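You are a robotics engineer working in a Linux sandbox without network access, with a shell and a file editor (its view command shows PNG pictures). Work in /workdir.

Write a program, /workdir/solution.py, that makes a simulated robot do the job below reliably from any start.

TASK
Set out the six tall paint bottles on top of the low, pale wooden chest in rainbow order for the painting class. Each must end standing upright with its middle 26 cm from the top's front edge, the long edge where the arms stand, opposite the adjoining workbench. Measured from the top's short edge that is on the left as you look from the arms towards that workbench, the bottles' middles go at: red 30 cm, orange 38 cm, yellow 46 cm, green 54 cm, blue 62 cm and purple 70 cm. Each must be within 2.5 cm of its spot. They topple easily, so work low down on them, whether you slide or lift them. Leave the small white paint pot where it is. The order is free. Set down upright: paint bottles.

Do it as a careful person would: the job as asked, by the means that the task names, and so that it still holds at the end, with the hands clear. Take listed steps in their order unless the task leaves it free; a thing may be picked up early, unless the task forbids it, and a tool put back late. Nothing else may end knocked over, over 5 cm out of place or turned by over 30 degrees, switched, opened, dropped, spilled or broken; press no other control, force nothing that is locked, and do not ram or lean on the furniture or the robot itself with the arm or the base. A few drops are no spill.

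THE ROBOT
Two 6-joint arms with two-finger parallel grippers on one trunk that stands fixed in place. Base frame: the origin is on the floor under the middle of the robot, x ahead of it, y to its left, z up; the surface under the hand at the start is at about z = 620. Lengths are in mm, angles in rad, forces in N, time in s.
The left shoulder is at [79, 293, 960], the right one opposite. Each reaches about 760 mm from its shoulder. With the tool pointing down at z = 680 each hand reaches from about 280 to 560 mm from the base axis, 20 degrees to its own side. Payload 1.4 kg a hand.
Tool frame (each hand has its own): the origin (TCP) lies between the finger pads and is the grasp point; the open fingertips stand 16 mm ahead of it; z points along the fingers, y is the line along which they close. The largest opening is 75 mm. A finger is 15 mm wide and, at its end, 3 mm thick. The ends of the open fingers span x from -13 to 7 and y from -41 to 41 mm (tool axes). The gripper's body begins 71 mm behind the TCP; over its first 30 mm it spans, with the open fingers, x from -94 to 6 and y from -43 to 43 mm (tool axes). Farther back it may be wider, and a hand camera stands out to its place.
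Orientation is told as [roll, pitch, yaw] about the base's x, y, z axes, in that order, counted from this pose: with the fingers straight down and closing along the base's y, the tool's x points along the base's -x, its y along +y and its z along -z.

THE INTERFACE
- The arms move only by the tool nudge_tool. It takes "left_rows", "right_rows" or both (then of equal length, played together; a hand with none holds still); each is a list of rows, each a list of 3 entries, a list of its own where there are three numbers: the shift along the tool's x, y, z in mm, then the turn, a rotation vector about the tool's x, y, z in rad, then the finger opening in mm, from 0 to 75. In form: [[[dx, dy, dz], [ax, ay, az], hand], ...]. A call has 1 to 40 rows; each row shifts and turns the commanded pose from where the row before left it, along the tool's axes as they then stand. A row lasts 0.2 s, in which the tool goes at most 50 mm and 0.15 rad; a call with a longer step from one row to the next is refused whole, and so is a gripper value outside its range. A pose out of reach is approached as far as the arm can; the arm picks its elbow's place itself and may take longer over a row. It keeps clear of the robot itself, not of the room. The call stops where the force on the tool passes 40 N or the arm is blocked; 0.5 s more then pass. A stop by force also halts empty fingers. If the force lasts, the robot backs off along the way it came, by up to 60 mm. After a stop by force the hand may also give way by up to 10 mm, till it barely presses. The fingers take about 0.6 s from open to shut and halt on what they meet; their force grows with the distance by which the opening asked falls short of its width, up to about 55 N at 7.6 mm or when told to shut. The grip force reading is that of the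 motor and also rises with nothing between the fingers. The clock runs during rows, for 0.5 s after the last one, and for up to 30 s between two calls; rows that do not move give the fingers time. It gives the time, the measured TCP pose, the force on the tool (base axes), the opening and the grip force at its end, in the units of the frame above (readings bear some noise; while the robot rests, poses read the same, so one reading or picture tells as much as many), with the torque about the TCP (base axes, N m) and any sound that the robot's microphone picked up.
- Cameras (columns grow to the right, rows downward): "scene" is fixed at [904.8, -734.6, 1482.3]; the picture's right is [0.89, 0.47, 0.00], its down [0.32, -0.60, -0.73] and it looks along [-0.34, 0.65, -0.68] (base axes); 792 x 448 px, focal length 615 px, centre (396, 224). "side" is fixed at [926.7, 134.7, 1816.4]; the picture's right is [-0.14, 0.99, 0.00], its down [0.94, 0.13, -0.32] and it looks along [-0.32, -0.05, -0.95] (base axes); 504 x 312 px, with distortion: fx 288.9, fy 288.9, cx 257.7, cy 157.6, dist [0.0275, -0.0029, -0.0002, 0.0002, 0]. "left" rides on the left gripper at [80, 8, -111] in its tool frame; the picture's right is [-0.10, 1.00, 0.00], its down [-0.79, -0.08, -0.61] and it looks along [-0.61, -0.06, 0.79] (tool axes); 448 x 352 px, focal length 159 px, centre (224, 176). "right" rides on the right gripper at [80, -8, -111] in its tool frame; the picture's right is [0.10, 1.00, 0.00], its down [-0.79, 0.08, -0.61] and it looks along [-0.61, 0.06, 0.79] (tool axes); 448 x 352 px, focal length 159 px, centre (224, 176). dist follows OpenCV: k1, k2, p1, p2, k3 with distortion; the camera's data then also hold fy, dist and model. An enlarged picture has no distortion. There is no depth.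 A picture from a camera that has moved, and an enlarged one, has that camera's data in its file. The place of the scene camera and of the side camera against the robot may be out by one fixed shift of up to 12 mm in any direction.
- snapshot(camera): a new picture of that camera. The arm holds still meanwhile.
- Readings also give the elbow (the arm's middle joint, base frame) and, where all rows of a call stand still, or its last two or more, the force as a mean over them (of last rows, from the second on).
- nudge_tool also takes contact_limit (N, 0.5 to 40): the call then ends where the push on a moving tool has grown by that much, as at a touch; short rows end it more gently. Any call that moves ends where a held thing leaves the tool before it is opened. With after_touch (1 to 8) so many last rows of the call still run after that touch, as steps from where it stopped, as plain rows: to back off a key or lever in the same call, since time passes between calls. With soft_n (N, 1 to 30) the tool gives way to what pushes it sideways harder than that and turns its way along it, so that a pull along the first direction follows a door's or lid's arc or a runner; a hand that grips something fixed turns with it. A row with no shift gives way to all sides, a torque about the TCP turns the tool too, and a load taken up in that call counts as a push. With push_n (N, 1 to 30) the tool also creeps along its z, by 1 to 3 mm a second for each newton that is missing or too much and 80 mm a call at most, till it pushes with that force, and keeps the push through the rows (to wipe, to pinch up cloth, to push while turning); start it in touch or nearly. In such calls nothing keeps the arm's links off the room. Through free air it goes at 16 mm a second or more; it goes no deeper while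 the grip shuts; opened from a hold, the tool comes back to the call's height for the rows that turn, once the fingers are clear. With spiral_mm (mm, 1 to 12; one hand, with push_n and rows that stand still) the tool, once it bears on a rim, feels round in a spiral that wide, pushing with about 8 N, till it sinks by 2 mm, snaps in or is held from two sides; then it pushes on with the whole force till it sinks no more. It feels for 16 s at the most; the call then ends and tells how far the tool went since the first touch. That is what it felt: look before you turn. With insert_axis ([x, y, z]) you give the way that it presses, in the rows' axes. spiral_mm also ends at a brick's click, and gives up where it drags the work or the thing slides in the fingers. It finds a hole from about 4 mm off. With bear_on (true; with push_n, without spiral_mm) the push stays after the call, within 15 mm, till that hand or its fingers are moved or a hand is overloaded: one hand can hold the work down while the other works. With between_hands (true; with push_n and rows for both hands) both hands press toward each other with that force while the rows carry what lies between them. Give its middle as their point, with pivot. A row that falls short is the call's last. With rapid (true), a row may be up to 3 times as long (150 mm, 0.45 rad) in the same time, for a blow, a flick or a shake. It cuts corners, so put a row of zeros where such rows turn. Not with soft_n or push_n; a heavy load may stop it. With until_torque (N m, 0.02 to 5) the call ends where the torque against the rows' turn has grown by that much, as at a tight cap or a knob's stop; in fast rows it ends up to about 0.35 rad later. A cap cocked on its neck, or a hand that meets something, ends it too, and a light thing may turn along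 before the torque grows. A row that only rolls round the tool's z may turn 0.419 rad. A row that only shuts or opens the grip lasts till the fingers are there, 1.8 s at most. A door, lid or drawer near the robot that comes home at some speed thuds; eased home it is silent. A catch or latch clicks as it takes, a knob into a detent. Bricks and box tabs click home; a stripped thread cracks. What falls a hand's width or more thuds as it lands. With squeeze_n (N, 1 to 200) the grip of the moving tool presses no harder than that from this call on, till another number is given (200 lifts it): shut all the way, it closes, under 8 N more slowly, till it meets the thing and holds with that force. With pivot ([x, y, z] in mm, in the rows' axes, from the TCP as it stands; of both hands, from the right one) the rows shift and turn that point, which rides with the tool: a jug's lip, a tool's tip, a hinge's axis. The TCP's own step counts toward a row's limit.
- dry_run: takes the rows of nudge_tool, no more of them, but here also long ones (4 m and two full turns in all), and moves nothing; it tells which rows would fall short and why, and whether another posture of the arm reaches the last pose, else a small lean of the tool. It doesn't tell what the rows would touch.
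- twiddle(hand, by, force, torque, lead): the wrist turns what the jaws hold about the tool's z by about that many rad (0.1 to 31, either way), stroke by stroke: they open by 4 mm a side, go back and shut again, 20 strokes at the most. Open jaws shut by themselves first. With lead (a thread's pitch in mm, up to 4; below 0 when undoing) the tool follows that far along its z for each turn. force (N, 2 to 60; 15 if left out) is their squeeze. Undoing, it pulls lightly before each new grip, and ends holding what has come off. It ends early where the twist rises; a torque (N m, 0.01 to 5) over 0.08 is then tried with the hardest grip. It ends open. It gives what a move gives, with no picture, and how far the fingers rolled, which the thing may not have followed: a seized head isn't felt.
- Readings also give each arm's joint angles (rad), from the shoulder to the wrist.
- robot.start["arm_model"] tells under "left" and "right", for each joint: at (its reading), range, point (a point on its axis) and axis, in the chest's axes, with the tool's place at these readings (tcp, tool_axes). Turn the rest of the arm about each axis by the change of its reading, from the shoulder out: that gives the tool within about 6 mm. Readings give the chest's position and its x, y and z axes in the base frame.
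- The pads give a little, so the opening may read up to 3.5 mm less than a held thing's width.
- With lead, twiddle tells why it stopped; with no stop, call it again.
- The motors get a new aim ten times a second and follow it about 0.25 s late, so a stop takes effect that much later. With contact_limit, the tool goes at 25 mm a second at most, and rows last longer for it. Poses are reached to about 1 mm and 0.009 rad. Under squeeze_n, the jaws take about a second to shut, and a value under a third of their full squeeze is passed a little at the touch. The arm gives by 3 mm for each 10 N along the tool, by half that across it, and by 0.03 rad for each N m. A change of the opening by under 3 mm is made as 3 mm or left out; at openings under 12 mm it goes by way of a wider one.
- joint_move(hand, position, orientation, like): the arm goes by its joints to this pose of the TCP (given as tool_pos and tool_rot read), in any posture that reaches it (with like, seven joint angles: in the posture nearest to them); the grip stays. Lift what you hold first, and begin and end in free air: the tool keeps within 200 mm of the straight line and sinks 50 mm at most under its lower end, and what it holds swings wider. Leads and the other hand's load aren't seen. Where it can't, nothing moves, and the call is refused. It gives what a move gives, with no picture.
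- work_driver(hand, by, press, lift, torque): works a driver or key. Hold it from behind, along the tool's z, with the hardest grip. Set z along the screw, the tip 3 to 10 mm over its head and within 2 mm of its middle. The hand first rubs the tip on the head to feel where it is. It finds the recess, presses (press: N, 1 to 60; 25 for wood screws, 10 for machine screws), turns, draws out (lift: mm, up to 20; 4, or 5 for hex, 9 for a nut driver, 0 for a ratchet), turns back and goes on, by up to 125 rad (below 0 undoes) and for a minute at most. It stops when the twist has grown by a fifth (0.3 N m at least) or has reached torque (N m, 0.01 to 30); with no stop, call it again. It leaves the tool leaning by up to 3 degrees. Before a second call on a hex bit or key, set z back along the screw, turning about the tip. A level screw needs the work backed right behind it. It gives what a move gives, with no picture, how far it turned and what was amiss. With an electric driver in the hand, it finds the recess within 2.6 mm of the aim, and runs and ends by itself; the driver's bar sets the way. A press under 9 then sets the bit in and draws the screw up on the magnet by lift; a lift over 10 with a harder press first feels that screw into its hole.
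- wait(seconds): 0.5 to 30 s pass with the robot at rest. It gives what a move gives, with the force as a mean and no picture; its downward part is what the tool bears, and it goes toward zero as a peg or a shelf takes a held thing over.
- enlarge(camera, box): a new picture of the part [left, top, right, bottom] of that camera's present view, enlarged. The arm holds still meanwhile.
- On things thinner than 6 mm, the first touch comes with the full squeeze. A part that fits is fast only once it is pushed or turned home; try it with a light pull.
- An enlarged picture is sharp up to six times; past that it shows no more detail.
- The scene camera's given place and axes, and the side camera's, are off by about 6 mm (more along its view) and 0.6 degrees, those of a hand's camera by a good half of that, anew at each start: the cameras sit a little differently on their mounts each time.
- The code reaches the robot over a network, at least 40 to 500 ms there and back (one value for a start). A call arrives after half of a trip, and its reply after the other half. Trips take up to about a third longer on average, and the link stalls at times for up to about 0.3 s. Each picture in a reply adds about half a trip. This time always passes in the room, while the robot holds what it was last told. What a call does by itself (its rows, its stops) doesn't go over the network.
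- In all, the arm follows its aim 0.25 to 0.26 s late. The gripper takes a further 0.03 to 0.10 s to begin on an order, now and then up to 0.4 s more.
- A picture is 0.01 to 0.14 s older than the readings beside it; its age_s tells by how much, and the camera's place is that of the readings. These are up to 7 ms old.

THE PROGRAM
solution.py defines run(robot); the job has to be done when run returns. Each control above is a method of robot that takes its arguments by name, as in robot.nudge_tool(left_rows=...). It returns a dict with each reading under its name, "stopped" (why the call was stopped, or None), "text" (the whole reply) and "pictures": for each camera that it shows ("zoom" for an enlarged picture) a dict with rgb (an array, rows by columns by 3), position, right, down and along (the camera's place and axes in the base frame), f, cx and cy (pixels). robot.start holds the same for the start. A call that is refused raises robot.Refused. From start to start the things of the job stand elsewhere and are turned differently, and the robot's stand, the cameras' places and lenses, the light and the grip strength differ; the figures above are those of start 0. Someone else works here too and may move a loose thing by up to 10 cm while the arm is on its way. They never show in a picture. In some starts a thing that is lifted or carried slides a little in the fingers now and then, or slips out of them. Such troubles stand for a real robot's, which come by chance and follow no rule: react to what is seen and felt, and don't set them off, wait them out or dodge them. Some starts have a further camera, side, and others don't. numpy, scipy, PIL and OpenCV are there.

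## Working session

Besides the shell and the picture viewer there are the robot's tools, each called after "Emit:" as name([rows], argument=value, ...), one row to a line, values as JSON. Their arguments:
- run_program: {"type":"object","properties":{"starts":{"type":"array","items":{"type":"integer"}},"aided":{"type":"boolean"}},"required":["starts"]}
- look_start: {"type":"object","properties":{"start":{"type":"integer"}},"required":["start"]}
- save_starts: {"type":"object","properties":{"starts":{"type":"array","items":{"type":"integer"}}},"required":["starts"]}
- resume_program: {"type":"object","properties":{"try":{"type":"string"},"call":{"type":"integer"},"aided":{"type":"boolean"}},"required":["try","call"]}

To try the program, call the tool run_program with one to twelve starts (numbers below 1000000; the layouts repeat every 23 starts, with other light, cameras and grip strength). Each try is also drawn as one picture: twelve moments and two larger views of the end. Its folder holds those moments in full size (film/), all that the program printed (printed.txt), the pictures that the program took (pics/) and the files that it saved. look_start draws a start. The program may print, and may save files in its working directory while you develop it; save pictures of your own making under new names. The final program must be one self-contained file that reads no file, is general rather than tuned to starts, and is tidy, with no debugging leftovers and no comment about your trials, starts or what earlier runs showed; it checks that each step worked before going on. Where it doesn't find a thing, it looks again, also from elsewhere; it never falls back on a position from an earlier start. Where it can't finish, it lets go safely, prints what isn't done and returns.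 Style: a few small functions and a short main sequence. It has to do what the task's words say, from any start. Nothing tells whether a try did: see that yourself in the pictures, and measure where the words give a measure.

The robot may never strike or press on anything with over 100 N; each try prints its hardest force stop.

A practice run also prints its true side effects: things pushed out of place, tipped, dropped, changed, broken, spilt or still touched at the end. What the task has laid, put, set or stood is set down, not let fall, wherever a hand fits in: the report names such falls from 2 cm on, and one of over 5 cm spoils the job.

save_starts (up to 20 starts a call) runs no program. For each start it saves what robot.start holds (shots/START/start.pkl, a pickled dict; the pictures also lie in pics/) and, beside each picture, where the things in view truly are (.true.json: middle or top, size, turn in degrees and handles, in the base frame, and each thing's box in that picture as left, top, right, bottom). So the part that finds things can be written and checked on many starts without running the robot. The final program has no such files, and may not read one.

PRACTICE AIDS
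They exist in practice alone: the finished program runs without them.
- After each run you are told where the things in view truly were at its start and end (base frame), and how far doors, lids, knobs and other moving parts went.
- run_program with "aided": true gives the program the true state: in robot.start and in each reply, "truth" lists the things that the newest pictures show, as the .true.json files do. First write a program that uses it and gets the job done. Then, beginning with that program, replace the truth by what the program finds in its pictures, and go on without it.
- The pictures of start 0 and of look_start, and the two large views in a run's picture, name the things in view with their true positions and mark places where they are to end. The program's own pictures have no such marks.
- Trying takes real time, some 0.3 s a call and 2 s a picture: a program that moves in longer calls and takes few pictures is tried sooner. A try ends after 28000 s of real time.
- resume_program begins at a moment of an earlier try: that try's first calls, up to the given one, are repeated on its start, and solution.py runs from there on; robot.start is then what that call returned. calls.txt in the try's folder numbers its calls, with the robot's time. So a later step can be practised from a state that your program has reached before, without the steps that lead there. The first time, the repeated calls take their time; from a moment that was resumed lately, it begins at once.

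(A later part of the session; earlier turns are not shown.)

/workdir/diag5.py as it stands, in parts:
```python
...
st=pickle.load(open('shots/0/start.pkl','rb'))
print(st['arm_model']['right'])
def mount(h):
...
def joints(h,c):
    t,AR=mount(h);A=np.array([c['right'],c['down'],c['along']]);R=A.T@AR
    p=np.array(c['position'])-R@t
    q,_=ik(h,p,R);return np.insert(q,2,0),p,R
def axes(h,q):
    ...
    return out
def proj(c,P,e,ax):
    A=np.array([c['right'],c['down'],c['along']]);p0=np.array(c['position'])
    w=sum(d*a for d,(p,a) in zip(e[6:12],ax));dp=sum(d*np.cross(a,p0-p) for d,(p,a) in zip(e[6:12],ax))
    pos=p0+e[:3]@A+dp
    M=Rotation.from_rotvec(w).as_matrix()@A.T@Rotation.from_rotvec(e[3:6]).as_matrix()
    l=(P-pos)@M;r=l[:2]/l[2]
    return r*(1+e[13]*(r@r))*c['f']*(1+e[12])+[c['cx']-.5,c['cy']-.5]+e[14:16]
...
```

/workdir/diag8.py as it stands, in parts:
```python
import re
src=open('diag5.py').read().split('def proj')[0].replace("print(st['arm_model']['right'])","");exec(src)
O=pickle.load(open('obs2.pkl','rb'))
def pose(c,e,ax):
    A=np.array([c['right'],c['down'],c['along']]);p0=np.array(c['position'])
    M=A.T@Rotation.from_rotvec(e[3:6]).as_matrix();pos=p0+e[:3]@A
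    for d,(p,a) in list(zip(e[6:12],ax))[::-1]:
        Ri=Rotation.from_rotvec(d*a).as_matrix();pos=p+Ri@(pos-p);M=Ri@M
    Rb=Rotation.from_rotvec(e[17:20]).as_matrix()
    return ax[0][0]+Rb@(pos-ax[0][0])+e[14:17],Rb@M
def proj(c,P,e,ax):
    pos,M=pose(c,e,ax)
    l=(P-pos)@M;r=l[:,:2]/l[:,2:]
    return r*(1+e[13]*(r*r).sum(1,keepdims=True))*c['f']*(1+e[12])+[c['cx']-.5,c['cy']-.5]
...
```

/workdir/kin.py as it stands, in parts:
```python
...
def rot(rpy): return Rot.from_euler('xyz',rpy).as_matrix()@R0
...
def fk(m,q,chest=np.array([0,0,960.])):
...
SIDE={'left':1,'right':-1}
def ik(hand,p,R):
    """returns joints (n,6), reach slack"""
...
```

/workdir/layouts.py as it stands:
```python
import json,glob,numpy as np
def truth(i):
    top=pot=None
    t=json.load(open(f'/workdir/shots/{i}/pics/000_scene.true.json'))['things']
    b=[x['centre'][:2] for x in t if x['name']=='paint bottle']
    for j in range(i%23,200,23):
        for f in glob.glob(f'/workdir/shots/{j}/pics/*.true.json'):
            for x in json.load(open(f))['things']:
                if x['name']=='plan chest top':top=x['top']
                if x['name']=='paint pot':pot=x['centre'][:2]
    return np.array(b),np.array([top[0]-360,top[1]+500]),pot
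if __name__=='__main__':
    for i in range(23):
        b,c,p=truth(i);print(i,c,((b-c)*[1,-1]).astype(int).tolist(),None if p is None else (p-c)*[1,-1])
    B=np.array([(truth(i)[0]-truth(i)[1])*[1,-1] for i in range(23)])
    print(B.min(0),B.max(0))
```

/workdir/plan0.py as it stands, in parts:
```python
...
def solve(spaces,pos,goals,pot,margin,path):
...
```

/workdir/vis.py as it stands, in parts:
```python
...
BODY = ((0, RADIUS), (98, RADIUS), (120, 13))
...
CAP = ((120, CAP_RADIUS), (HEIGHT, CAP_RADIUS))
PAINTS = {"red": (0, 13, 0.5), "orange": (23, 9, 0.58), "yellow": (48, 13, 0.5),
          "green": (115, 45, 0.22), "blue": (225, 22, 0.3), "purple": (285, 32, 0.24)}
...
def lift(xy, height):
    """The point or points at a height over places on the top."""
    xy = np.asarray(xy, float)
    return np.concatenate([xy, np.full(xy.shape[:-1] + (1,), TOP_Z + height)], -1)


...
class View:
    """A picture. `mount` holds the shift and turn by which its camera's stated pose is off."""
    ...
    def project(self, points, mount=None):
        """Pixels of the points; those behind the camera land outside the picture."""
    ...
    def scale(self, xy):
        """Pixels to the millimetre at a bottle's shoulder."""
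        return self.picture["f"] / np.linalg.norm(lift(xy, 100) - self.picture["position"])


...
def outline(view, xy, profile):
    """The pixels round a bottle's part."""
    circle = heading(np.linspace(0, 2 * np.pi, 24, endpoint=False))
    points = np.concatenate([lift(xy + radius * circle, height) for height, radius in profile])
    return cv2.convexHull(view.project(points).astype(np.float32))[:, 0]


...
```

```bash
cd /workdir
cat > diag9.py <<'E'
src=open('diag8.py').read().split('RES=[]')[0];exec(src)
RES=[];ALLR=[]
for i,cam in sorted({k[:2] for k in O}):
    V=[o for k,o in O.items() if k[:2]==(i,cam)]
    for o in V:
        o['ax']=axes(cam,joints(cam,o['c'])[0])
        o['EP']=[np.array(x) for x in zip(*o['E'])];o['SP']=[np.array(x) for x in zip(*o['S'])]
    def res(e,split=False):
        a,b=[],[]
        for o in V:
            if o['S']:P,px,s=o['SP'];a.append(((proj(o['c'],P,e,o['ax'])-px)/(.5+1.5*s[:,None])).ravel())
            P,px,N=o['EP'];b.append(((proj(o['c'],P,e,o['ax'])-px)*N).sum(1))
        return (np.concatenate(a),np.concatenate(b)) if split else np.concatenate(a+b)
    out=[];es=[]
    for sp in ([3]*3+[.006]*3+[.05]*6+[Z,Z]+[20]*3+[Z]*3,[3]*3+[.006]*3+[.05]*6+[Z,Z]+[20]*3+[.02]*3):
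        f=lambda e:np.r_[res(e),e/sp]
        e=np.zeros(20)
        for soft in (10,1):r=least_squares(f,e,loss='soft_l1',f_scale=soft,x_scale=sp);e=r.x
        out+=[np.sqrt(np.mean(x**2)) for x in res(e,True)];es.append(e)
    e=es[0];RES.append(e)
    # TCP error in grasp poses
    g=[]
    for x,y,w in [(500,150,-15),(700,50,-30),(350,0,-60),(500,-150,-60),(550,400,10)]:
        s=SIDE[cam];p=np.array([x,y*s,670.]);R=rot([0,np.radians(-63),np.radians(w*s)]);q=np.insert(ik(cam,p,R)[0],2,0)
        c=dict(position=p,right=R[:,0],down=R[:,1],along=R[:,2]);d=[]
        for e in es:e2=e.copy();e2[:6]=0;d.append(pose(c,e2,axes(cam,q))[0]-p)
        g.append(d)
    g=np.array(g);e=es[0]
    print(i,cam,'rms',[round(float(x),2) for x in out],'cam',e[:3],np.degrees(e[3:6]),'dq',np.degrees(e[6:12]),'base',e[14:17],'tcp',g[:,0].mean(0),'diff',np.abs(g[:,0]-g[:,1]).max(0))
    for o in V:
        P,px,N=o['EP'];r=((proj(o['c'],P,e,o['ax'])-px)*N).sum(1)
        ALLR+=list(r)
R=np.array(RES);print(np.degrees(R[:,6:12].mean(0)),np.degrees(R[:,6:12].std(0)),R[:,:3].mean(0),R[:,:3].std(0),R[:,14:17].mean(0),R[:,14:17].std(0),np.mean(ALLR));np.save('dq.npy',R)
E
python3 diag9.py
```

```text
0 left rms [0.88, 0.41, 0.85, 0.4] cam [6.  5.2 4.8] [-0.5  0.2  0.1] dq [ 0.1 -0.1 -1.5  0.5  0.5 -3.3] base [ -9.5  -2.8 -13.4] tcp [-0.7 -3.9 -7.3] diff [0.4 1.7 0.9]
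0 right rms [0.89, 0.57, 0.9, 0.53] cam [-1.6  3.5 -8. ] [-0.1 -0.1 -0.1] dq [ 0.2  0.3  0.6 -0.9  1.  -4.9] base [ 0.2  5.6 -1. ] tcp [-0.5  0.9 -3.9] diff [1.6 1.3 2.9]
1 left rms [0.84, 0.6, 0.74, 0.55] cam [-0.3  2.7 -2.4] [-0.2  0.2  0.2] dq [-0.1 -0.1  0.5 -1.5 -0.3 -2.5] base [-2.5 -0.9 -3. ] tcp [-0.8  0.3  0.5] diff [2.6 2.6 5. ]
1 right rms [0.82, 0.51, 0.76, 0.48] cam [ 2.4  3.1 -4. ] [-0.2 -0.3 -0.5] dq [-0.8 -0.4  0.5 -2.8 -2.4 -2. ] base [-8.   2.1 -3.6] tcp [-2.7  2.   6.9] diff [1.8 2.7 5.7]
2 left rms [1.24, 0.58, 1.11, 0.44] cam [-5.6 -7.  -2. ] [0.  0.  0.1] dq [ 0.1 -1.4  2.2  3.1  0.3 -0.7] base [23.2 -3.9 -3.3] tcp [ 10.    2.2 -11.1] diff [2.3 2.2 4.6]
2 right rms [0.87, 0.55, 0.77, 0.5] cam [ 1.9  7.4 -9.1] [-0.7 -0.  -0.1] dq [-0.3 -0.2  0.3  2.6 -0.2 -3.7] base [ 12.3   4.5 -10. ] tcp [  7.3  -2.2 -18.4] diff [4.6 4.4 6.2]
3 left rms [0.83, 0.43, 0.8, 0.41] cam [ 2.   4.9 -2.7] [-0.1  0.1  0. ] dq [ 0.6  0.1 -1.8  3.5  3.7 -2.4] base [  2.3  -9.7 -19. ] tcp [  7.   -5.4 -22.8] diff [1.1 2.4 2.4]
3 right rms [1.26, 0.66, 1.07, 0.54] cam [0.8 1.4 3.4] [-0.5 -0.4 -0.3] dq [ 0.4 -0.6  1.2 -1.   1.2 -1.2] base [3.  4.7 0.5] tcp [1.7 3.7 3.4] diff [3.4 2.6 7.8]
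5 left rms [1.09, 0.6, 0.99, 0.48] cam [-1.8  3.4  6.2] [0.  0.5 0.5] dq [ 0.  -0.2  0.  -2.4 -0.  -1. ] base [-10.3   0.3  -3.5] tcp [-4.1 -1.9  6.2] diff [3.  3.2 1.2]
5 right rms [1.01, 0.54, 0.84, 0.46] cam [ 3.2 -0.3 -7.7] [-0.4  0.2  0. ] dq [-0.3 -0.3  1.  -1.8 -0.7 -0.1] base [-1.2  1.8 -2. ] tcp [-1.6  1.   1.7] diff [5.  5.  8.5]
8 left rms [0.69, 0.46, 0.75, 0.42] cam [ 6.   4.7 -1.1] [-0.1 -0.1 -0.1] dq [-0.7  0.6 -2.7  1.5 -1.6 -0.9] base [ -9.   -2.2 -18.9] tcp [  0.6  -3.5 -15.9] diff [0.5 2.  1.6]
8 right rms [0.86, 0.6, 0.7, 0.55] cam [ 8.6  3.2 -7.7] [ 0.   0.1 -0.1] dq [-0.  -0.4  1.1 -1.4 -0.3 -2.4] base [ 0.7  3.1 -2.6] tcp [0.  1.9 0.8] diff [2.6 1.7 5.2]
10 left rms [0.76, 0.39, 0.75, 0.37] cam [12.8 10.3 -1.2] [-0.2 -0.  -0.1] dq [-0.6 -0.1 -0.7  4.6  0.6 -0.9] base [ 10.4  -7.2 -15.9] tcp [  7.1   2.  -26.5] diff [1.8 1.7 2.8]
10 right rms [1.15, 0.66, 0.98, 0.45] cam [ 3.9  3.1 -9.6] [-0.2 -0.2 -0.3] dq [ 0.1 -0.6  1.3 -0.8  0.3 -0.6] base [ 4.   0.5 -0.3] tcp [ 1.1 -0.7  1.2] diff [3.8 4.1 5.4]
13 left rms [0.86, 0.51, 0.79, 0.46] cam [ 2.6  2.4 -4.5] [0.4 0.2 0.1] dq [ 0.1 -0.5  1.1  0.6  0.7 -1.3] base [ 6.7 -4.6 -2.4] tcp [ 2.6 -0.5 -5.1] diff [2.2 2.  4.3]
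13 right rms [0.91, 0.57, 0.73, 0.53] cam [ 0.7  4.6 -2.2] [-0.3  0.4  0.2] dq [-0.7 -0.7  0.1  5.8 -1.7 -0.2] base [ 24.4   1.2 -11.2] tcp [ 13.7  -4.8 -23.2] diff [2.1 2.8 5.5]
14 left rms [0.72, 0.39, 0.7, 0.38] cam [ 5.4  5.2 -6.2] [-0.3 -0.1 -0.1] dq [ 0.5  0.  -2.1 -0.2  1.6 -1.8] base [-14.5  -1.2 -16.1] tcp [-1.9 -5.8 -5.4] diff [1.1 1.8 2.5]
14 right rms [1.0, 0.57, 0.83, 0.44] cam [ 5.8  2.4 -8.9] [-0.3 -0.2 -0.3] dq [ 0.4 -0.4  0.2  0.2  0.8 -0.7] base [ 3.7  2.7 -3.9] tcp [ 4.1  3.6 -1.7] diff [5.2 3.6 4. ]
16 left rms [1.08, 0.51, 1.04, 0.41] cam [-1.9  0.9 -0.7] [-0.4  0.2  0.2] dq [-0.  -0.8  1.4 -2.  -0.2  0.7] base [-2.7  0.5 -1.6] tcp [-3.1 -0.2  5.7] diff [2.3 2.2 4.5]
16 right rms [0.72, 0.49, 0.55, 0.42] cam [-1.2  5.4 -7.5] [-0.2  0.2  0.2] dq [-0.4 -0.5  1.1  1.9 -0.9  1.6] base [13.9  0.7 -3.9] tcp [  4.8  -2.9 -11.1] diff [2.3 1.7 5.7]
21 left rms [1.13, 0.63, 0.99, 0.43] cam [-1.1  0.6  4. ] [-0.5  0.3  0.3] dq [-0.2 -0.8 -0.4  2.  -0.9 -1.8] base [ 7.2 -3.1 -8.9] tcp [ 8.6 -2.6 -6.6] diff [7.6 4.7 3.3]
21 right rms [1.08, 0.49, 1.05, 0.47] cam [-0.2  1.5  0.8] [-0.2 -0.4 -0.2] dq [ 0.1 -0.5  1.6  2.5  1.4  0.6] base [17.2  4.7 -6.7] tcp [  5.9  -2.6 -17.6] diff [2.6 3.2 4.5]
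22 left rms [1.25, 0.47, 1.14, 0.42] cam [ 0.2  2.6 -4.6] [0.1 0.2 0.1] dq [ 0.1  0.6 -1.2 -0.3  0.9 -0.1] base [-4.5 -4.4 -2.9] tcp [ 0.6 -5.3 -2. ] diff [3.  2.4 2.1]
22 right rms [1.16, 0.59, 1.03, 0.57] cam [ 1.6  1.1 -3. ] [-0.4  0.2  0.1] dq [ 0.1 -0.4 -0.4  2.3  1.1 -0.6] base [ 9.1  4.8 -7.9] tcp [ 9.   2.2 -9.8] diff [1.9 2.  4.9]
[-0.  -0.3  0.2  0.7  0.2 -1.3] [0.4 0.4 1.2 2.3 1.2 1.4] [ 2.1  3.  -3.1] [3.9 3.1 4.5] [ 3.2 -0.1 -6.7] [10.1  3.9  5.9] 0.01786128003742401
```

```bash
cd /workdir && cat > diag10.py <<'E'
src=open('diag5.py').read().split('def proj')[0].replace("print(st['arm_model']['right'])","");exec(src)
np.set_printoptions(precision=2)
O=pickle.load(open('obs2.pkl','rb'))
# each parameter = twist (w, v at camera) per view
def twists(o,cam):
    c=o['c'];A=np.array([c['right'],c['down'],c['along']]);p0=np.array(c['position'])
    q,tcp,R=joints(cam,c);ax=axes(cam,q);I=np.eye(3);T={}
    turn=lambda p,a:np.r_[a,np.cross(a,p0-p)];sh=lambda v:np.r_[0,0,0,v]
    T['mt']=[sh(a) for a in A];T['mr']=[turn(p0,a) for a in A]
    T['dq']=[turn(*x) for x in ax];T['bt']=[sh(a) for a in I];T['br']=[turn(ax[0][0],a) for a in I[:2]]
    u=lambda v:v/np.linalg.norm(v)
    T['len']=[sh(u(ax[i+1][0]-ax[i][0])) for i in (1,2,3)]
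    tau=lambda i:np.cross(ax[4][0]*.5+tcp*.5-ax[i][0],[0,0,-1])@ax[i][1]/500
    T['sag']=[turn(*ax[i])*tau(i) for i in (1,2,3)]
    T['sag5']=[turn(*ax[4])*tau(4)*5]
    qq=np.delete(q,2)-[0,.6,1.5,0,1.57,0]
    T['gain']=[turn(*x)*k for x,k in zip(ax,qq)]
    T['tilt2']=[turn(ax[1][0],np.cross(ax[1][1],[0,0,1]))]
    T['scale']=[sh(I[k]*(tcp-[400,0,800])[k]/100) for k in range(3)]
    T['tcprot']=[turn(tcp,a) for a in I]
    return T
SIG=dict(mt=3,mr=.005,dq=.04,bt=20,br=.02,len=5,sag=.05,sag5=.02,gain=.02,tilt2=.01,scale=2,tcprot=.03)
def proj(c,P,tw):
    A=np.array([c['right'],c['down'],c['along']])
    l=(P-c['position']-tw[3:])@Rotation.from_rotvec(tw[:3]).as_matrix()@A.T
    return l[:,:2]/l[:,2:]*c['f']+[c['cx']-.5,c['cy']-.5]
for k,o in O.items():
    o['T']=twists(o,k[1]);o['EP']=[np.array(x) for x in zip(*o['E'])];o['SP']=[np.array(x) for x in zip(*o['S'])]
    def res(tw):
        P,px,N=o['EP'];a=[((proj(o['c'],P,tw)-px)*N).sum(1)]
        if o['S']:P,px,s=o['SP'];a.append(((proj(o['c'],P,tw)-px)/(.5+1.5*s[:,None])).ravel())
        return np.concatenate(a)
    r=least_squares(lambda t:np.r_[res(t),t/[1,1,1,300,300,300]],np.zeros(6),x_scale=[.01]*3+[1]*3)
    o['tw']=r.x;o['J']=r.jac[:-6]
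for extra in ([],['br'],['len'],['sag'],['sag5'],['gain'],['tilt2'],['scale'],['tcprot'],['br','len'],['br','sag'],['br','gain']):
    names=['mt','mr','dq','bt']+extra;E=[];chi=[]
    for i,cam in sorted({k[:2] for k in O}):
        V=[o for k,o in O.items() if k[:2]==(i,cam)]
        sig=np.concatenate([[SIG[n]]*len(V[0]['T'][n]) for n in names])
        M=np.vstack([o['J']@np.concatenate([o['T'][n] for n in names]).T for o in V])*sig/.6;y=np.concatenate([o['J']@o['tw'] for o in V])/.6
        H=M.T@M+np.eye(len(sig));x=np.linalg.solve(H,M.T@y);E.append(x*sig);chi.append(((M@x-y)**2).sum()+x@x+np.linalg.slogdet(H)[1])
    E=np.array(E);f=100 if extra and SIG[extra[-1]]<1 else 1;n=len(V[0]['T'][names[-1]])
    print(extra,np.mean(chi).round(1),'mt',E[:,:3].mean(0),E[:,:3].std(0),'last',E[:,-n:].mean(0)*f,E[:,-n:].std(0)*f)
E
python3 diag10.py
```

```text
[] 387.9 mt [ 2.06  3.37 -3.06] [3.71 3.11 4.56] last [ 2.92 -0.22 -7.2 ] [10.13  4.06  5.8 ]
['br'] 311.4 mt [ 2.21  5.17 -3.52] [3.37 2.91 4.66] last [ 0.12 -1.86] [0.71 0.67]
['len'] 265.1 mt [ 1.81  5.27 -7.65] [3.26 2.67 4.79] last [-7.34 -5.9  -1.2 ] [3.59 1.91 2.62]
['sag'] 303.0 mt [ 2.16  3.62 -3.39] [3.38 2.77 4.02] last [ 3.86 -6.41  7.46] [1.48 3.86 3.96]
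['sag5'] 337.0 mt [ 2.05  1.56 -1.63] [3.54 3.72 4.8 ] last [1.61] [0.55]
['gain'] 235.2 mt [ 1.96  1.68 -3.14] [2.82 2.84 4.49] last [-0.19 -0.38 -1.53 -1.38 -0.65  0.24] [0.6  1.88 0.87 0.54 0.35 0.24]
['tilt2'] 377.0 mt [ 2.06  3.7  -3.27] [3.78 3.21 4.62] last [0.12] [0.56]
['scale'] 238.2 mt [ 1.71  0.57 -4.25] [2.98 3.77 4.49] last [-3.8  -2.63 -0.46] [1.89 0.64 1.71]
['tcprot'] 239.7 mt [ 1.85  6.12 -3.11] [3.03 2.38 4.73] last [ 0.25 -2.29  0.19] [1.1  0.55 0.8 ]
['br', 'len'] 213.6 mt [ 1.82  6.52 -8.  ] [2.65 2.89 4.96] last [-7.03 -5.91  0.63] [3.81 1.57 3.  ]
['br', 'sag'] 234.4 mt [ 2.14  5.41 -3.97] [2.85 2.82 4.63] last [ 4.03 -7.09  7.53] [1.13 3.42 3.27]
['br', 'gain'] 191.0 mt [ 2.08  2.7  -2.04] [2.42 2.78 4.47] last [-0.25  0.46 -0.97 -1.28 -1.12  0.1 ] [0.62 1.14 0.62 0.37 0.35 0.19]
```

```bash
cd /workdir && cat > diag11.py <<'E'
src=open('diag10.py').read().split('def proj(c,P,tw)')[0];exec(src)
from layouts import truth
def proj(c,P,tw):
    A=np.array([c['right'],c['down'],c['along']])
    l=(P-c['position']-tw[3:6])@Rotation.from_rotvec(tw[:3]).as_matrix()@A.T
    r=l[:,:2]/l[:,2:]
    return r*(1+tw[7]*(r*r).sum(1,keepdims=True))*c['f']*(1+tw[6])+[c['cx']-.5,c['cy']-.5]+tw[8:10]
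EX=dict(f=[6],k=[7],pp=[8,9],epx=[10],inset=[11,12,13,14],sh=[15],ez=[16])
SIG.update(f=.02,k=.02,pp=2,epx=1,inset=6,sh=6,ez=10)
for k,o in O.items():
    o['T']={n:[np.r_[t,np.zeros(11)] for t in v] for n,v in twists(o,k[1]).items()}
    for n,ix in EX.items():o['T'][n]=list(np.eye(17)[ix])
    o['EP']=[np.array(x) for x in zip(*o['E'])];o['SP']=[np.array(x) for x in zip(*o['S'])]
    co=truth(k[0])[1];d=o['EP'][0][:,:2]-co
    which=np.c_[d[:,0]==0,d[:,1]==0,d[:,1]==-1000,d[:,0]==720]*1.;NN=np.array([[1,0,0],[0,-1,0],[0,1,0],[-1,0,0]])
    def res(tw):
        P,px,N=o['EP'];a=[((proj(o['c'],P+(which*tw[11:15])@NN+[0,0,tw[16]],tw)-px)*N).sum(1)+tw[10]]
        if o['S']:P,px,s=o['SP'];a.append(((proj(o['c'],P+[0,0,tw[15]],tw)-px)/(.5+1.5*s[:,None])).ravel())
        return np.concatenate(a)
    r=least_squares(lambda t:np.r_[res(np.r_[t,np.zeros(11)]),t/[1,1,1,300,300,300]],np.zeros(6),x_scale=[.01]*3+[1]*3)
    t=np.r_[r.x,np.zeros(11)];r0=res(t);o['J']=np.array([res(t+1e-4*u)-r0 for u in np.eye(17)]).T/1e-4;o['y']=o['J']@t-r0
for extra in ([],['f'],['k'],['pp'],['epx'],['inset'],['sh'],['ez'],['f','k'],['inset','sh','epx'],['inset','sh','epx','f'],['inset','sh','epx','br'],['inset','sh','epx','gain'],['inset','sh','epx','len'],['inset','sh','epx','sag'],['inset','sh','epx','scale']):
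    names=['mt','mr','dq','bt']+extra;E=[];chi=[]
    for i,cam in sorted({k[:2] for k in O}):
        V=[o for k,o in O.items() if k[:2]==(i,cam)]
        sig=np.concatenate([[SIG[n]]*len(V[0]['T'][n]) for n in names])
        M=np.vstack([o['J']@np.concatenate([o['T'][n] for n in names]).T for o in V])*sig/.6;y=np.concatenate([o['y'] for o in V])/.6
        H=M.T@M+np.eye(len(sig));x=np.linalg.solve(H,M.T@y);E.append(x*np.where(sig<1,100,1)*sig);chi.append(((M@x-y)**2).sum()+x@x+np.linalg.slogdet(H)[1])
    E=np.array(E)
    print(extra,np.mean(chi).round(1),'mt',E[:,:3].mean(0),E[:,:3].std(0),'last',E[:,15:].mean(0),E[:,15:].std(0))
E
python3 diag11.py
```

```text
[] 491.4 mt [ 2.06  3.37 -3.06] [3.71 3.11 4.56] last [] []
['f'] 469.8 mt [2.03 3.17 0.51] [3.68 3.1  4.46] last [-0.79] [0.37]
['k'] 491.4 mt [ 1.92  3.41 -3.23] [3.73 3.11 4.84] last [0.05] [0.26]
['pp'] 448.6 mt [ 1.65  3.   -3.22] [3.2  3.21 4.7 ] last [-0.23  1.71] [0.85 0.72]
['epx'] 493.0 mt [ 2.09  3.33 -3.13] [3.75 3.14 4.57] last [-0.02] [0.19]
['inset'] 432.0 mt [ 2.4   3.53 -5.2 ] [3.76 3.23 4.71] last [-1.26 -0.56 -1.59  1.66] [1.87 5.64 5.18 2.03]
['sh'] 447.1 mt [ 1.96  3.26 -2.2 ] [3.68 2.95 4.55] last [3.69] [0.6]
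['ez'] 448.0 mt [ 1.96  3.26 -2.19] [3.68 2.95 4.55] last [-3.7] [0.61]
['f', 'k'] 468.6 mt [1.9  3.24 0.37] [3.71 3.13 4.66] last [-0.81  0.06] [0.39 0.29]
['inset', 'sh', 'epx'] 365.8 mt [ 2.07  1.03 -4.58] [3.18 2.86 4.84] last [ 0.3  -4.58 -4.95 -2.44  7.49 -1.01] [1.81 3.73 3.37 2.02 0.85 0.29]
['inset', 'sh', 'epx', 'f'] 322.7 mt [2.01 0.13 0.97] [2.96 2.79 4.25] last [ 0.36 -6.21 -6.57 -3.65  8.89 -1.17 -1.23] [1.42 4.29 4.   2.22 1.19 0.32 0.32]
['inset', 'sh', 'epx', 'br'] 313.5 mt [ 2.08  2.54 -4.36] [2.93 2.62 4.91] last [ 2.02 -2.21 -2.45 -2.39  7.31 -1.32  0.02 -1.94] [1.05 3.23 3.49 1.78 0.81 0.27 0.51 0.6 ]
['inset', 'sh', 'epx', 'gain'] 299.7 mt [ 2.06  0.26 -2.35] [2.55 2.71 4.52] last [ 0.44 -2.23 -3.11 -1.06  5.07 -0.37  0.01 -0.27 -1.31 -1.37 -0.8   0.26] [1.01 1.79 2.84 2.44 0.98 0.39 0.5  1.67 0.77 0.49 0.29 0.2 ]
['inset', 'sh', 'epx', 'len'] 325.5 mt [ 1.93  4.05 -7.13] [2.65 2.48 4.93] last [ 0.68 -1.18 -2.35  1.26  4.4  -0.45 -6.09 -5.28 -0.7 ] [1.35 2.07 3.18 2.1  1.25 0.38 3.26 2.21 2.35]
['inset', 'sh', 'epx', 'sag'] 339.9 mt [ 2.22  1.65 -3.74] [3.03 2.56 4.55] last [ 0.35 -3.37 -4.01 -1.16  5.78 -0.6   2.78 -5.09  6.73] [1.56 2.71 2.93 2.61 0.91 0.34 1.45 3.83 3.9 ]
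['inset', 'sh', 'epx', 'scale'] 303.6 mt [ 1.72 -0.16 -4.  ] [2.46 3.41 4.61] last [ 0.72 -1.7  -2.37  0.59  4.49 -0.45 -3.6  -2.15 -0.15] [1.36 2.46 2.57 2.01 1.28 0.36 1.63 0.7  1.19]
```

```bash
cd /workdir && cat > v3.py <<'E'
from vis import *
import pickle
from layouts import truth
O=pickle.load(open('obs2.pkl','rb'));ims=[]
for i in (13,0,21,1,5,8):
    shots,_=pickle.load(open(f'runs/007_start{i}/shots.pkl','rb'));b,co,pot=truth(i%23);b=b.astype(float)
    for tag,n,c in shots:
        if (i,n,tag) not in O:continue
        v=View(n,c,O[i,n,tag]['m'])
        for name,p in zip(PAINTS,b):
            m=v.project(lift(p,80));s=v.scale(p)
            if s>.55 and 70<m[0]<380 and 40<m[1]<200:
                S=2/s;M=np.float32([[S,0,190-S*m[0]],[0,S,190-S*m[1]]])
                im=cv2.warpAffine(c['rgb'],M,(380,380),flags=cv2.INTER_CUBIC)
                for prof,col in ((BODY,(0,255,255)),(CAP,(255,0,255))):
                    o=outline(v,p,prof);cv2.polylines(im,[np.round(np.c_[o,np.ones(len(o))]@M.T).astype('i4')],True,col)
                ims.append(im[::-1,::-1])
ims=ims[:20];print(len(ims))
while len(ims)%5:ims.append(ims[0]*0)
cv2.imwrite('m0.png',np.vstack([np.hstack(ims[i:i+5]) for i in range(0,len(ims),5)])[:,:,::-1])
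E
python3 v3.py
```

```text
10
```

View /workdir/m0.png

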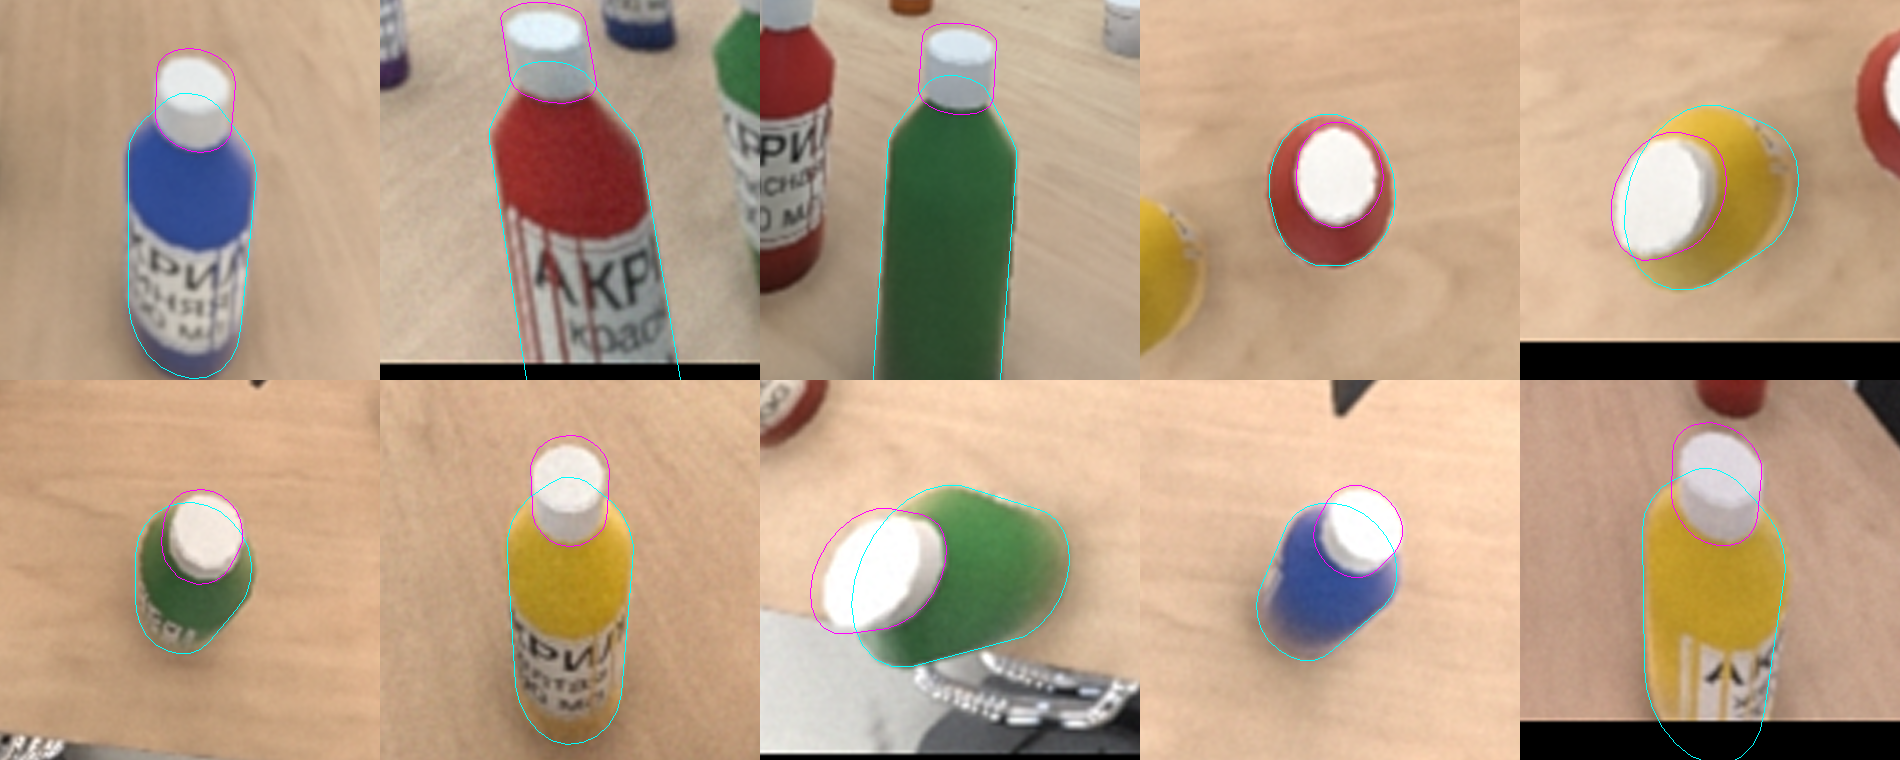

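```bash
cd /workdir && cat > diag12.py <<'E'
import pickle,numpy as np
from kin import *
np.set_printoptions(precision=2,suppress=True,linewidth=190)
s0=pickle.load(open('shots/0/start.pkl','rb'));print([k for k in s0])
for i in (0,1,2,3,10,13,21):
    s=pickle.load(open(f'shots/{i}/start.pkl','rb'))
    for h in SIDE:
        q=np.array(s[h+'_joint angles']);p,R,_=fk(s0['arm_model'][h],q);m=s['arm_model'][h]
        qi,_=ik(h,np.array(s[h+'_tool_pos']),rot(s[h+'_tool_rot']))
        print(i,h,'fk-read',p-s[h+'_tool_pos'],np.degrees(Rot.from_matrix(R@rot(s[h+'_tool_rot']).T).as_rotvec()),'ik-q',np.degrees(qi-np.delete(q,2)),'base',m['point'][0],'at-q',np.degrees(np.delete(m['at']-q,2)),s[h+'_tool_pos'])
E
python3 diag12.py; cat plan0.py
```

```text
['stopped', 'text', 't', 'left_tool_pos', 'left_tool_rot', 'left_contact_force', 'left_torque', 'left_grip_width', 'left_grip_force', 'left_joint angles', 'left_elbow', 'right_tool_pos', 'right_tool_rot', 'right_contact_force', 'right_torque', 'right_grip_width', 'right_grip_force', 'right_joint angles', 'right_elbow', 'chest position', 'chest axes', 'pictures', 'arm_model']
0 left fk-read [ 0.21 -0.43  0.24] [-0.08 -0.07 -0.  ] ik-q [-0.02  0.04  0.04  0.02  0.05 -0.02] base [60.0, 300.0, -40.9] at-q [-0.03  0.01  0.03  0.04  0.05 -0.05] [352.0, 179.1, 870.6]
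0 right fk-read [-0.2   0.36 -0.23] [-0.07 -0.    0.  ] ik-q [-0.08 -0.02 -0.02  0.02 -0.06 -0.08] base [60.0, -300.0, -40.9] at-q [-0.05 -0.02 -0.03 -0.02 -0.02 -0.06] [373.0, -128.4, 880.3]
1 left fk-read [-0.22  0.34 -0.14] [ 0.01 -0.05 -0.  ] ik-q [ 0.03  0.11 -0.18  0.11 -0.03  0.03] base [60.0, 300.0, -40.9] at-q [ 0.02  0.01 -0.03 -0.   -0.01  0.01] [401.9, 164.9, 878.6]
1 right fk-read [0.32 0.   0.24] [ 0.05 -0.02  0.  ] ik-q [ 0.04 -0.01  0.08 -0.02  0.04  0.04] base [60.0, -300.0, -40.9] at-q [ 0.05 -0.02  0.06 -0.01 -0.    0.04] [346.6, -186.9, 935.9]
2 left fk-read [-0.53 -0.16 -0.48] [-0.04  0.09 -0.06] ik-q [-0.03  0.   -0.11  0.06  0.08  0.03] base [60.0, 300.0, -40.9] at-q [-0.04 -0.04 -0.05  0.01  0.07  0.03] [327.9, 70.6, 899.0]
2 right fk-read [0.33 0.43 0.37] [-0.05 -0.05  0.  ] ik-q [-0.09 -0.    0.11 -0.06 -0.06 -0.09] base [60.0, -300.0, -40.9] at-q [-0.01  0.04  0.06  0.   -0.    0.01] [315.9, -236.5, 894.9]
3 left fk-read [ 0.06 -0.04  0.12] [ 0.  -0.1 -0. ] ik-q [-0.01  0.09 -0.07  0.07 -0.03 -0.01] base [60.0, 300.0, -40.9] at-q [0.02 0.03 0.02 0.04 0.04 0.01] [393.1, 203.3, 871.2]
3 right fk-read [-0.2  -0.15 -0.21] [-0.03 -0.01  0.  ] ik-q [-0.    0.05 -0.12  0.07 -0.03 -0.  ] base [60.0, -300.0, -40.9] at-q [ 0.03  0.03 -0.05 -0.03 -0.06 -0.04] [378.5, -110.3, 854.5]
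10 left fk-read [-0.79  0.04  0.  ] [-0.02  0.17 -0.06] ik-q [ 0.01  0.01 -0.03 -0.15  0.03  0.06] base [60.0, 300.0, -40.9] at-q [-0.01 -0.   -0.06 -0.07 -0.    0.05] [352.8, 275.7, 844.1]
10 right fk-read [0.12 0.48 0.55] [-0.03 -0.09  0.06] ik-q [-0.08  0.03  0.1  -0.05 -0.07 -0.02] base [60.0, -300.0, -40.9] at-q [-0.04  0.04  0.05  0.01 -0.01  0.01] [379.7, -104.3, 891.9]
13 left fk-read [-0.16  0.3  -0.72] [ 0.03  0.05 -0.  ] ik-q [ 0.03 -0.   -0.15  0.09 -0.01  0.03] base [60.0, 300.0, -40.9] at-q [ 0.01 -0.04 -0.05 -0.01 -0.01  0.01] [369.9, 139.3, 939.4]
13 right fk-read [-0.11  0.61 -0.17] [-0.01  0.01  0.  ] ik-q [-0.09 -0.03  0.01  0.01 -0.   -0.09] base [60.0, -300.0, -40.9] at-q [-0.06 -0.02 -0.02  0.01  0.03 -0.05] [354.6, -174.3, 906.4]
21 left fk-read [0.52 0.48 0.31] [-0.05 -0.08  0.11] ik-q [ 0.11  0.09 -0.03  0.04 -0.01 -0.  ] base [60.0, 300.0, -40.9] at-q [ 0.08  0.05  0.03  0.01 -0.05  0.02] [329.1, 60.7, 928.6]
21 right fk-read [-0.13  0.51  0.07] [0.01 0.02 0.06] ik-q [-0.08 -0.01  0.03 -0.03  0.02 -0.02] base [60.0, -300.0, -40.9] at-q [-0.05  0.03 -0.02  0.02 -0.01  0.01] [350.2, -184.1, 890.2]
import numpy as np,time,sys,itertools,functools
from scipy import ndimage as ndi
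import cv2
from kin import rot,SIDE
from layouts import truth
XS=np.arange(250,800,10.);YS=np.arange(-540,570,10.)
def wrist(hand,p,R):
    x,y,z=R[...,:,0],R[...,:,1],R[...,:,2]
    B=np.array([60,300*SIDE[hand],960.])
    W=p-44*x-166.3*z-B
    az=np.arctan2(W[...,1],W[...,0]);c,s=np.cos(az),np.sin(az)
    fw=lambda v:v[...,0]*c+v[...,1]*s
    lat=lambda v:-v[...,0]*s+v[...,1]*c
    dip=np.arctan2(-z[...,2],fw(z));swing=np.arcsin(np.clip(lat(z),-1,1))
    cd,sd=np.cos(dip),np.sin(dip)
    roll=np.arctan2(fw(y)*sd+y[...,2]*cd,-(fw(x)*sd+x[...,2]*cd))
    r=fw(W)-20-74*cd;h=W[...,2]+74*sd
    d=np.hypot(r,h);L1,L2=264,252.2
    a=np.arccos(np.clip((L1**2+d**2-L2**2)/(2*L1*d),-1,1));b=np.arccos(np.clip((L1**2+L2**2-d**2)/(2*L1*L2),-1,1))
    q2=np.pi/2-np.arctan2(h,r)-a;q4=np.pi-b+0.2402;q5=dip-(q2+q4-np.pi/2)
    ok=(d<L1+L2-3)&(q2<2)&(q4<2.95)&(abs(q5)<1.45)&(abs(swing)<1.35)&(abs(roll)<1.95)&(abs(az)<2)
    W=W+B
    P4=W-74*np.stack([cd*c,cd*s,-sd],-1);M=W+70*np.stack([sd*c,sd*s,cd],-1)
    ok&=(np.minimum(W[...,0],P4[...,0])>205)
    return ok,[(P4,45),(M,42)]
def handpts(op):
    P=[]
    for z in np.arange(-66,17,2.):
        t=min(24,3.5+(16-z)*.3);x0=np.interp(z,[-46,-40,-28,-10,16],[-94,-72,-52,-33,-13])
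        for x in np.arange(x0,8,2.):
            for y in (op/2,op/2+t/2,op/2+t):P+=[(x,y,z),(x,-y,z)]
    def box(x,y,z):
        P.extend(itertools.product(*[np.linspace(a,b,int((b-a)/4)+2) for a,b in (x,y,z)]))
    box((-94,8),(-46,46),(-101,-60));box((-80,-8),(-36,36),(-205,-90));box((-10,100),(-28,28),(-130,-94))
    return np.array(P)
@functools.cache
def foot(pitch,h,op):
    P=handpts(op)@rot([0,np.radians(pitch),0]).T;P[:,0]-=4*(1 if pitch<0 else -1);P[:,2]+=h
    out=np.full((600,600),1e3)
    for lo,hi,r in [(-99,115,26),(115,152,17)]:
        Q=P[(P[:,2]>lo)&(P[:,2]<=hi)];im=np.ones((600,600),bool)
        if len(Q)==0:continue
        im[np.round(Q[:,0]+300).astype(int),np.round(Q[:,1]+300).astype(int)]=False
        out=np.minimum(out,ndi.distance_transform_edt(im)-r)
    i,j=np.mgrid[-300:300,-300:300]
    return np.minimum(out,np.hypot(i,j)-52).astype('f4')
class Space:
    def __init__(s,hand,pitch,h):
        s.hand,s.pitch,s.h=hand,pitch,h
        s.yaws=np.radians(np.arange(-180,180,7.5))
        s.R=np.stack([rot([0,np.radians(pitch),y]) for y in s.yaws])
        X,Y,K=np.meshgrid(XS,YS,np.arange(len(s.yaws)),indexing='ij')
        ok,_=s.reach(np.stack([X,Y],-1),K,0)
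        s.ok=ok;s.xy=np.stack([X[ok],Y[ok]],-1);s.k=K[ok];s.sph=s.reach(s.xy,s.k,0)[1];s.cache={};s.ec={}
    def reach(s,xy,k,up):
        e=4*(1 if s.pitch<0 else -1);y=s.yaws[k]
        p=np.stack([xy[...,0]-e*np.cos(y),xy[...,1]-e*np.sin(y),0*y+620+s.h+up],-1)
        return wrist(s.hand,p,s.R[k])
    def clear(s,xy,k,sph,o,op):
        d=np.array(o)-xy;y=s.yaws[k];c,n=np.cos(y),np.sin(y)
        i=np.clip(np.round(d[...,0]*c+d[...,1]*n+300),0,599).astype(int);j=np.clip(np.round(-d[...,0]*n+d[...,1]*c+300),0,599).astype(int)
        v=foot(s.pitch,s.h,op)[i,j]
        for P,r in sph:
            v=np.minimum(v,np.hypot(np.maximum(np.hypot(P[...,0]-o[0],P[...,1]-o[1])-20,0),np.maximum(P[...,2]-762,0))-r+10*0)
        return v
    def omap(s,o):
        if o not in s.cache:
            m=np.full(s.ok.shape,-9,'i1');m[s.ok]=np.clip(s.clear(s.xy,s.k,s.sph,o,52),-9,100);s.cache[o]=m
        return s.cache[o]
    def ends(s,p,obs,op,margin):
        k=np.arange(len(s.yaws));xy=np.tile(p,(len(k),1))
        if p not in s.ec:
            ok,sph=s.reach(xy,k,0)
            for up in (70,140,210):ok&=s.reach(xy,k,up)[0]
            s.ec[p]=ok,sph
        ok,sph=s.ec[p]
        for o in obs:ok=ok&(s.clear(xy,k,sph,o,op)>=margin)
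        return ok
    def feas(s,a,b,obs,margin,path=True):
        A=s.ends(a,obs,75,margin)
        if not A.any():return False
        B=s.ends(b,obs,64,margin)
        if not B.any():return False
        if not path:return True
        free=np.minimum.reduce([s.omap(o) for o in obs])>=margin
        lab,n=ndi.label(free,np.ones((3,3,3)))
        def L(p,m):
            i=int((p[0]-XS[0])//10);j=int((p[1]-YS[0])//10)
            return set(lab[i:i+2,j:j+2][:,:,m].ravel())-{0}
        return bool(L(a,A)&L(b,B))
def solve(spaces,pos,goals,pot,margin,path):
    seen=set()
    def rec(done):
        if len(done)==6:return []
        if done in seen:return None
        seen.add(done)
        cur=[goals[i] if i in done else pos[i] for i in range(6)]
        for i in range(6):
            if i in done:continue
            obs=cur[:i]+cur[i+1:]+[pot]
            for s in spaces:
                if s.feas(cur[i],goals[i],obs,margin,path):
                    r=rec(done|{i})
                    if r is not None:return [f'{i}{s.hand[0]}{"u" if s.pitch<0 else "o"}']+r
                    break
    r=rec(frozenset());return r or max(map(len,seen))
if __name__=='__main__':
    U=[Space(h,-63,48) for h in SIDE];O=[Space(h,33,45) for h in SIDE]
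    for i in range(23):
        b,c,pot=truth(i);pos=[tuple(x) for x in b];goals=[(c[0]+260,c[1]-300-80*k) for k in range(6)];pot=tuple(pot or (780,0))
        t=time.time()
        print(i,[solve(S,pos,goals,pot,m,p) for S,m,p in [(U,5,False),(U,5,True),(U+O,5,True),(U+O,12,True)]],round(time.time()-t,1))
        for s in U+O:s.cache.clear()
```

```bash
cd /workdir && cat > diag13.py <<'E'
import numpy as np
from layouts import truth
from kin import *
D=[]
for i in range(23):
    b,c,p=truth(i)
    for x in b:D.append((round(min(np.hypot(*(x-[60,300*s])) for s in (1,-1))),i,tuple(int(v) for v in x)))
print(sorted(D)[::-1][:14])
for pitch in (-55,-60,-63,-66,-70):
  out=[]
  for h in (48,55,62):
    x=np.arange(600,800,1.);P=np.c_[x+60,0*x+300,0*x+620+h];q,s=ik('left',P,np.tile(rot([0,np.radians(pitch),0]),(len(x),1,1)));out.append(x[s>2].max())
  R=rot([0,np.radians(pitch),0])
  print(pitch,out,'camera z rel',(R@[80,0,-111])[2].round(1))
E
python3 diag13.py
```

```text
[(704, 22, (731, -86)), (701, 9, (737, -119)), (700, 21, (716, 55)), (691, 5, (698, -34)), (685, 19, (726, 140)), (681, 10, (741, 282)), (676, 4, (698, -78)), (667, 10, (703, 121)), (663, 13, (677, 58)), (651, 20, (683, 111)), (647, 22, (704, -242)), (643, 7, (685, 150)), (641, 13, (692, -193)), (640, 4, (684, 159))]
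-55 [np.float64(692.0), np.float64(693.0), np.float64(695.0)] camera z rel -1.9
-60 [np.float64(702.0), np.float64(704.0), np.float64(706.0)] camera z rel -13.8
-63 [np.float64(707.0), np.float64(709.0), np.float64(711.0)] camera z rel -20.9
-66 [np.float64(712.0), np.float64(714.0), np.float64(716.0)] camera z rel -27.9
-70 [np.float64(716.0), np.float64(718.0), np.float64(721.0)] camera z rel -37.2
```

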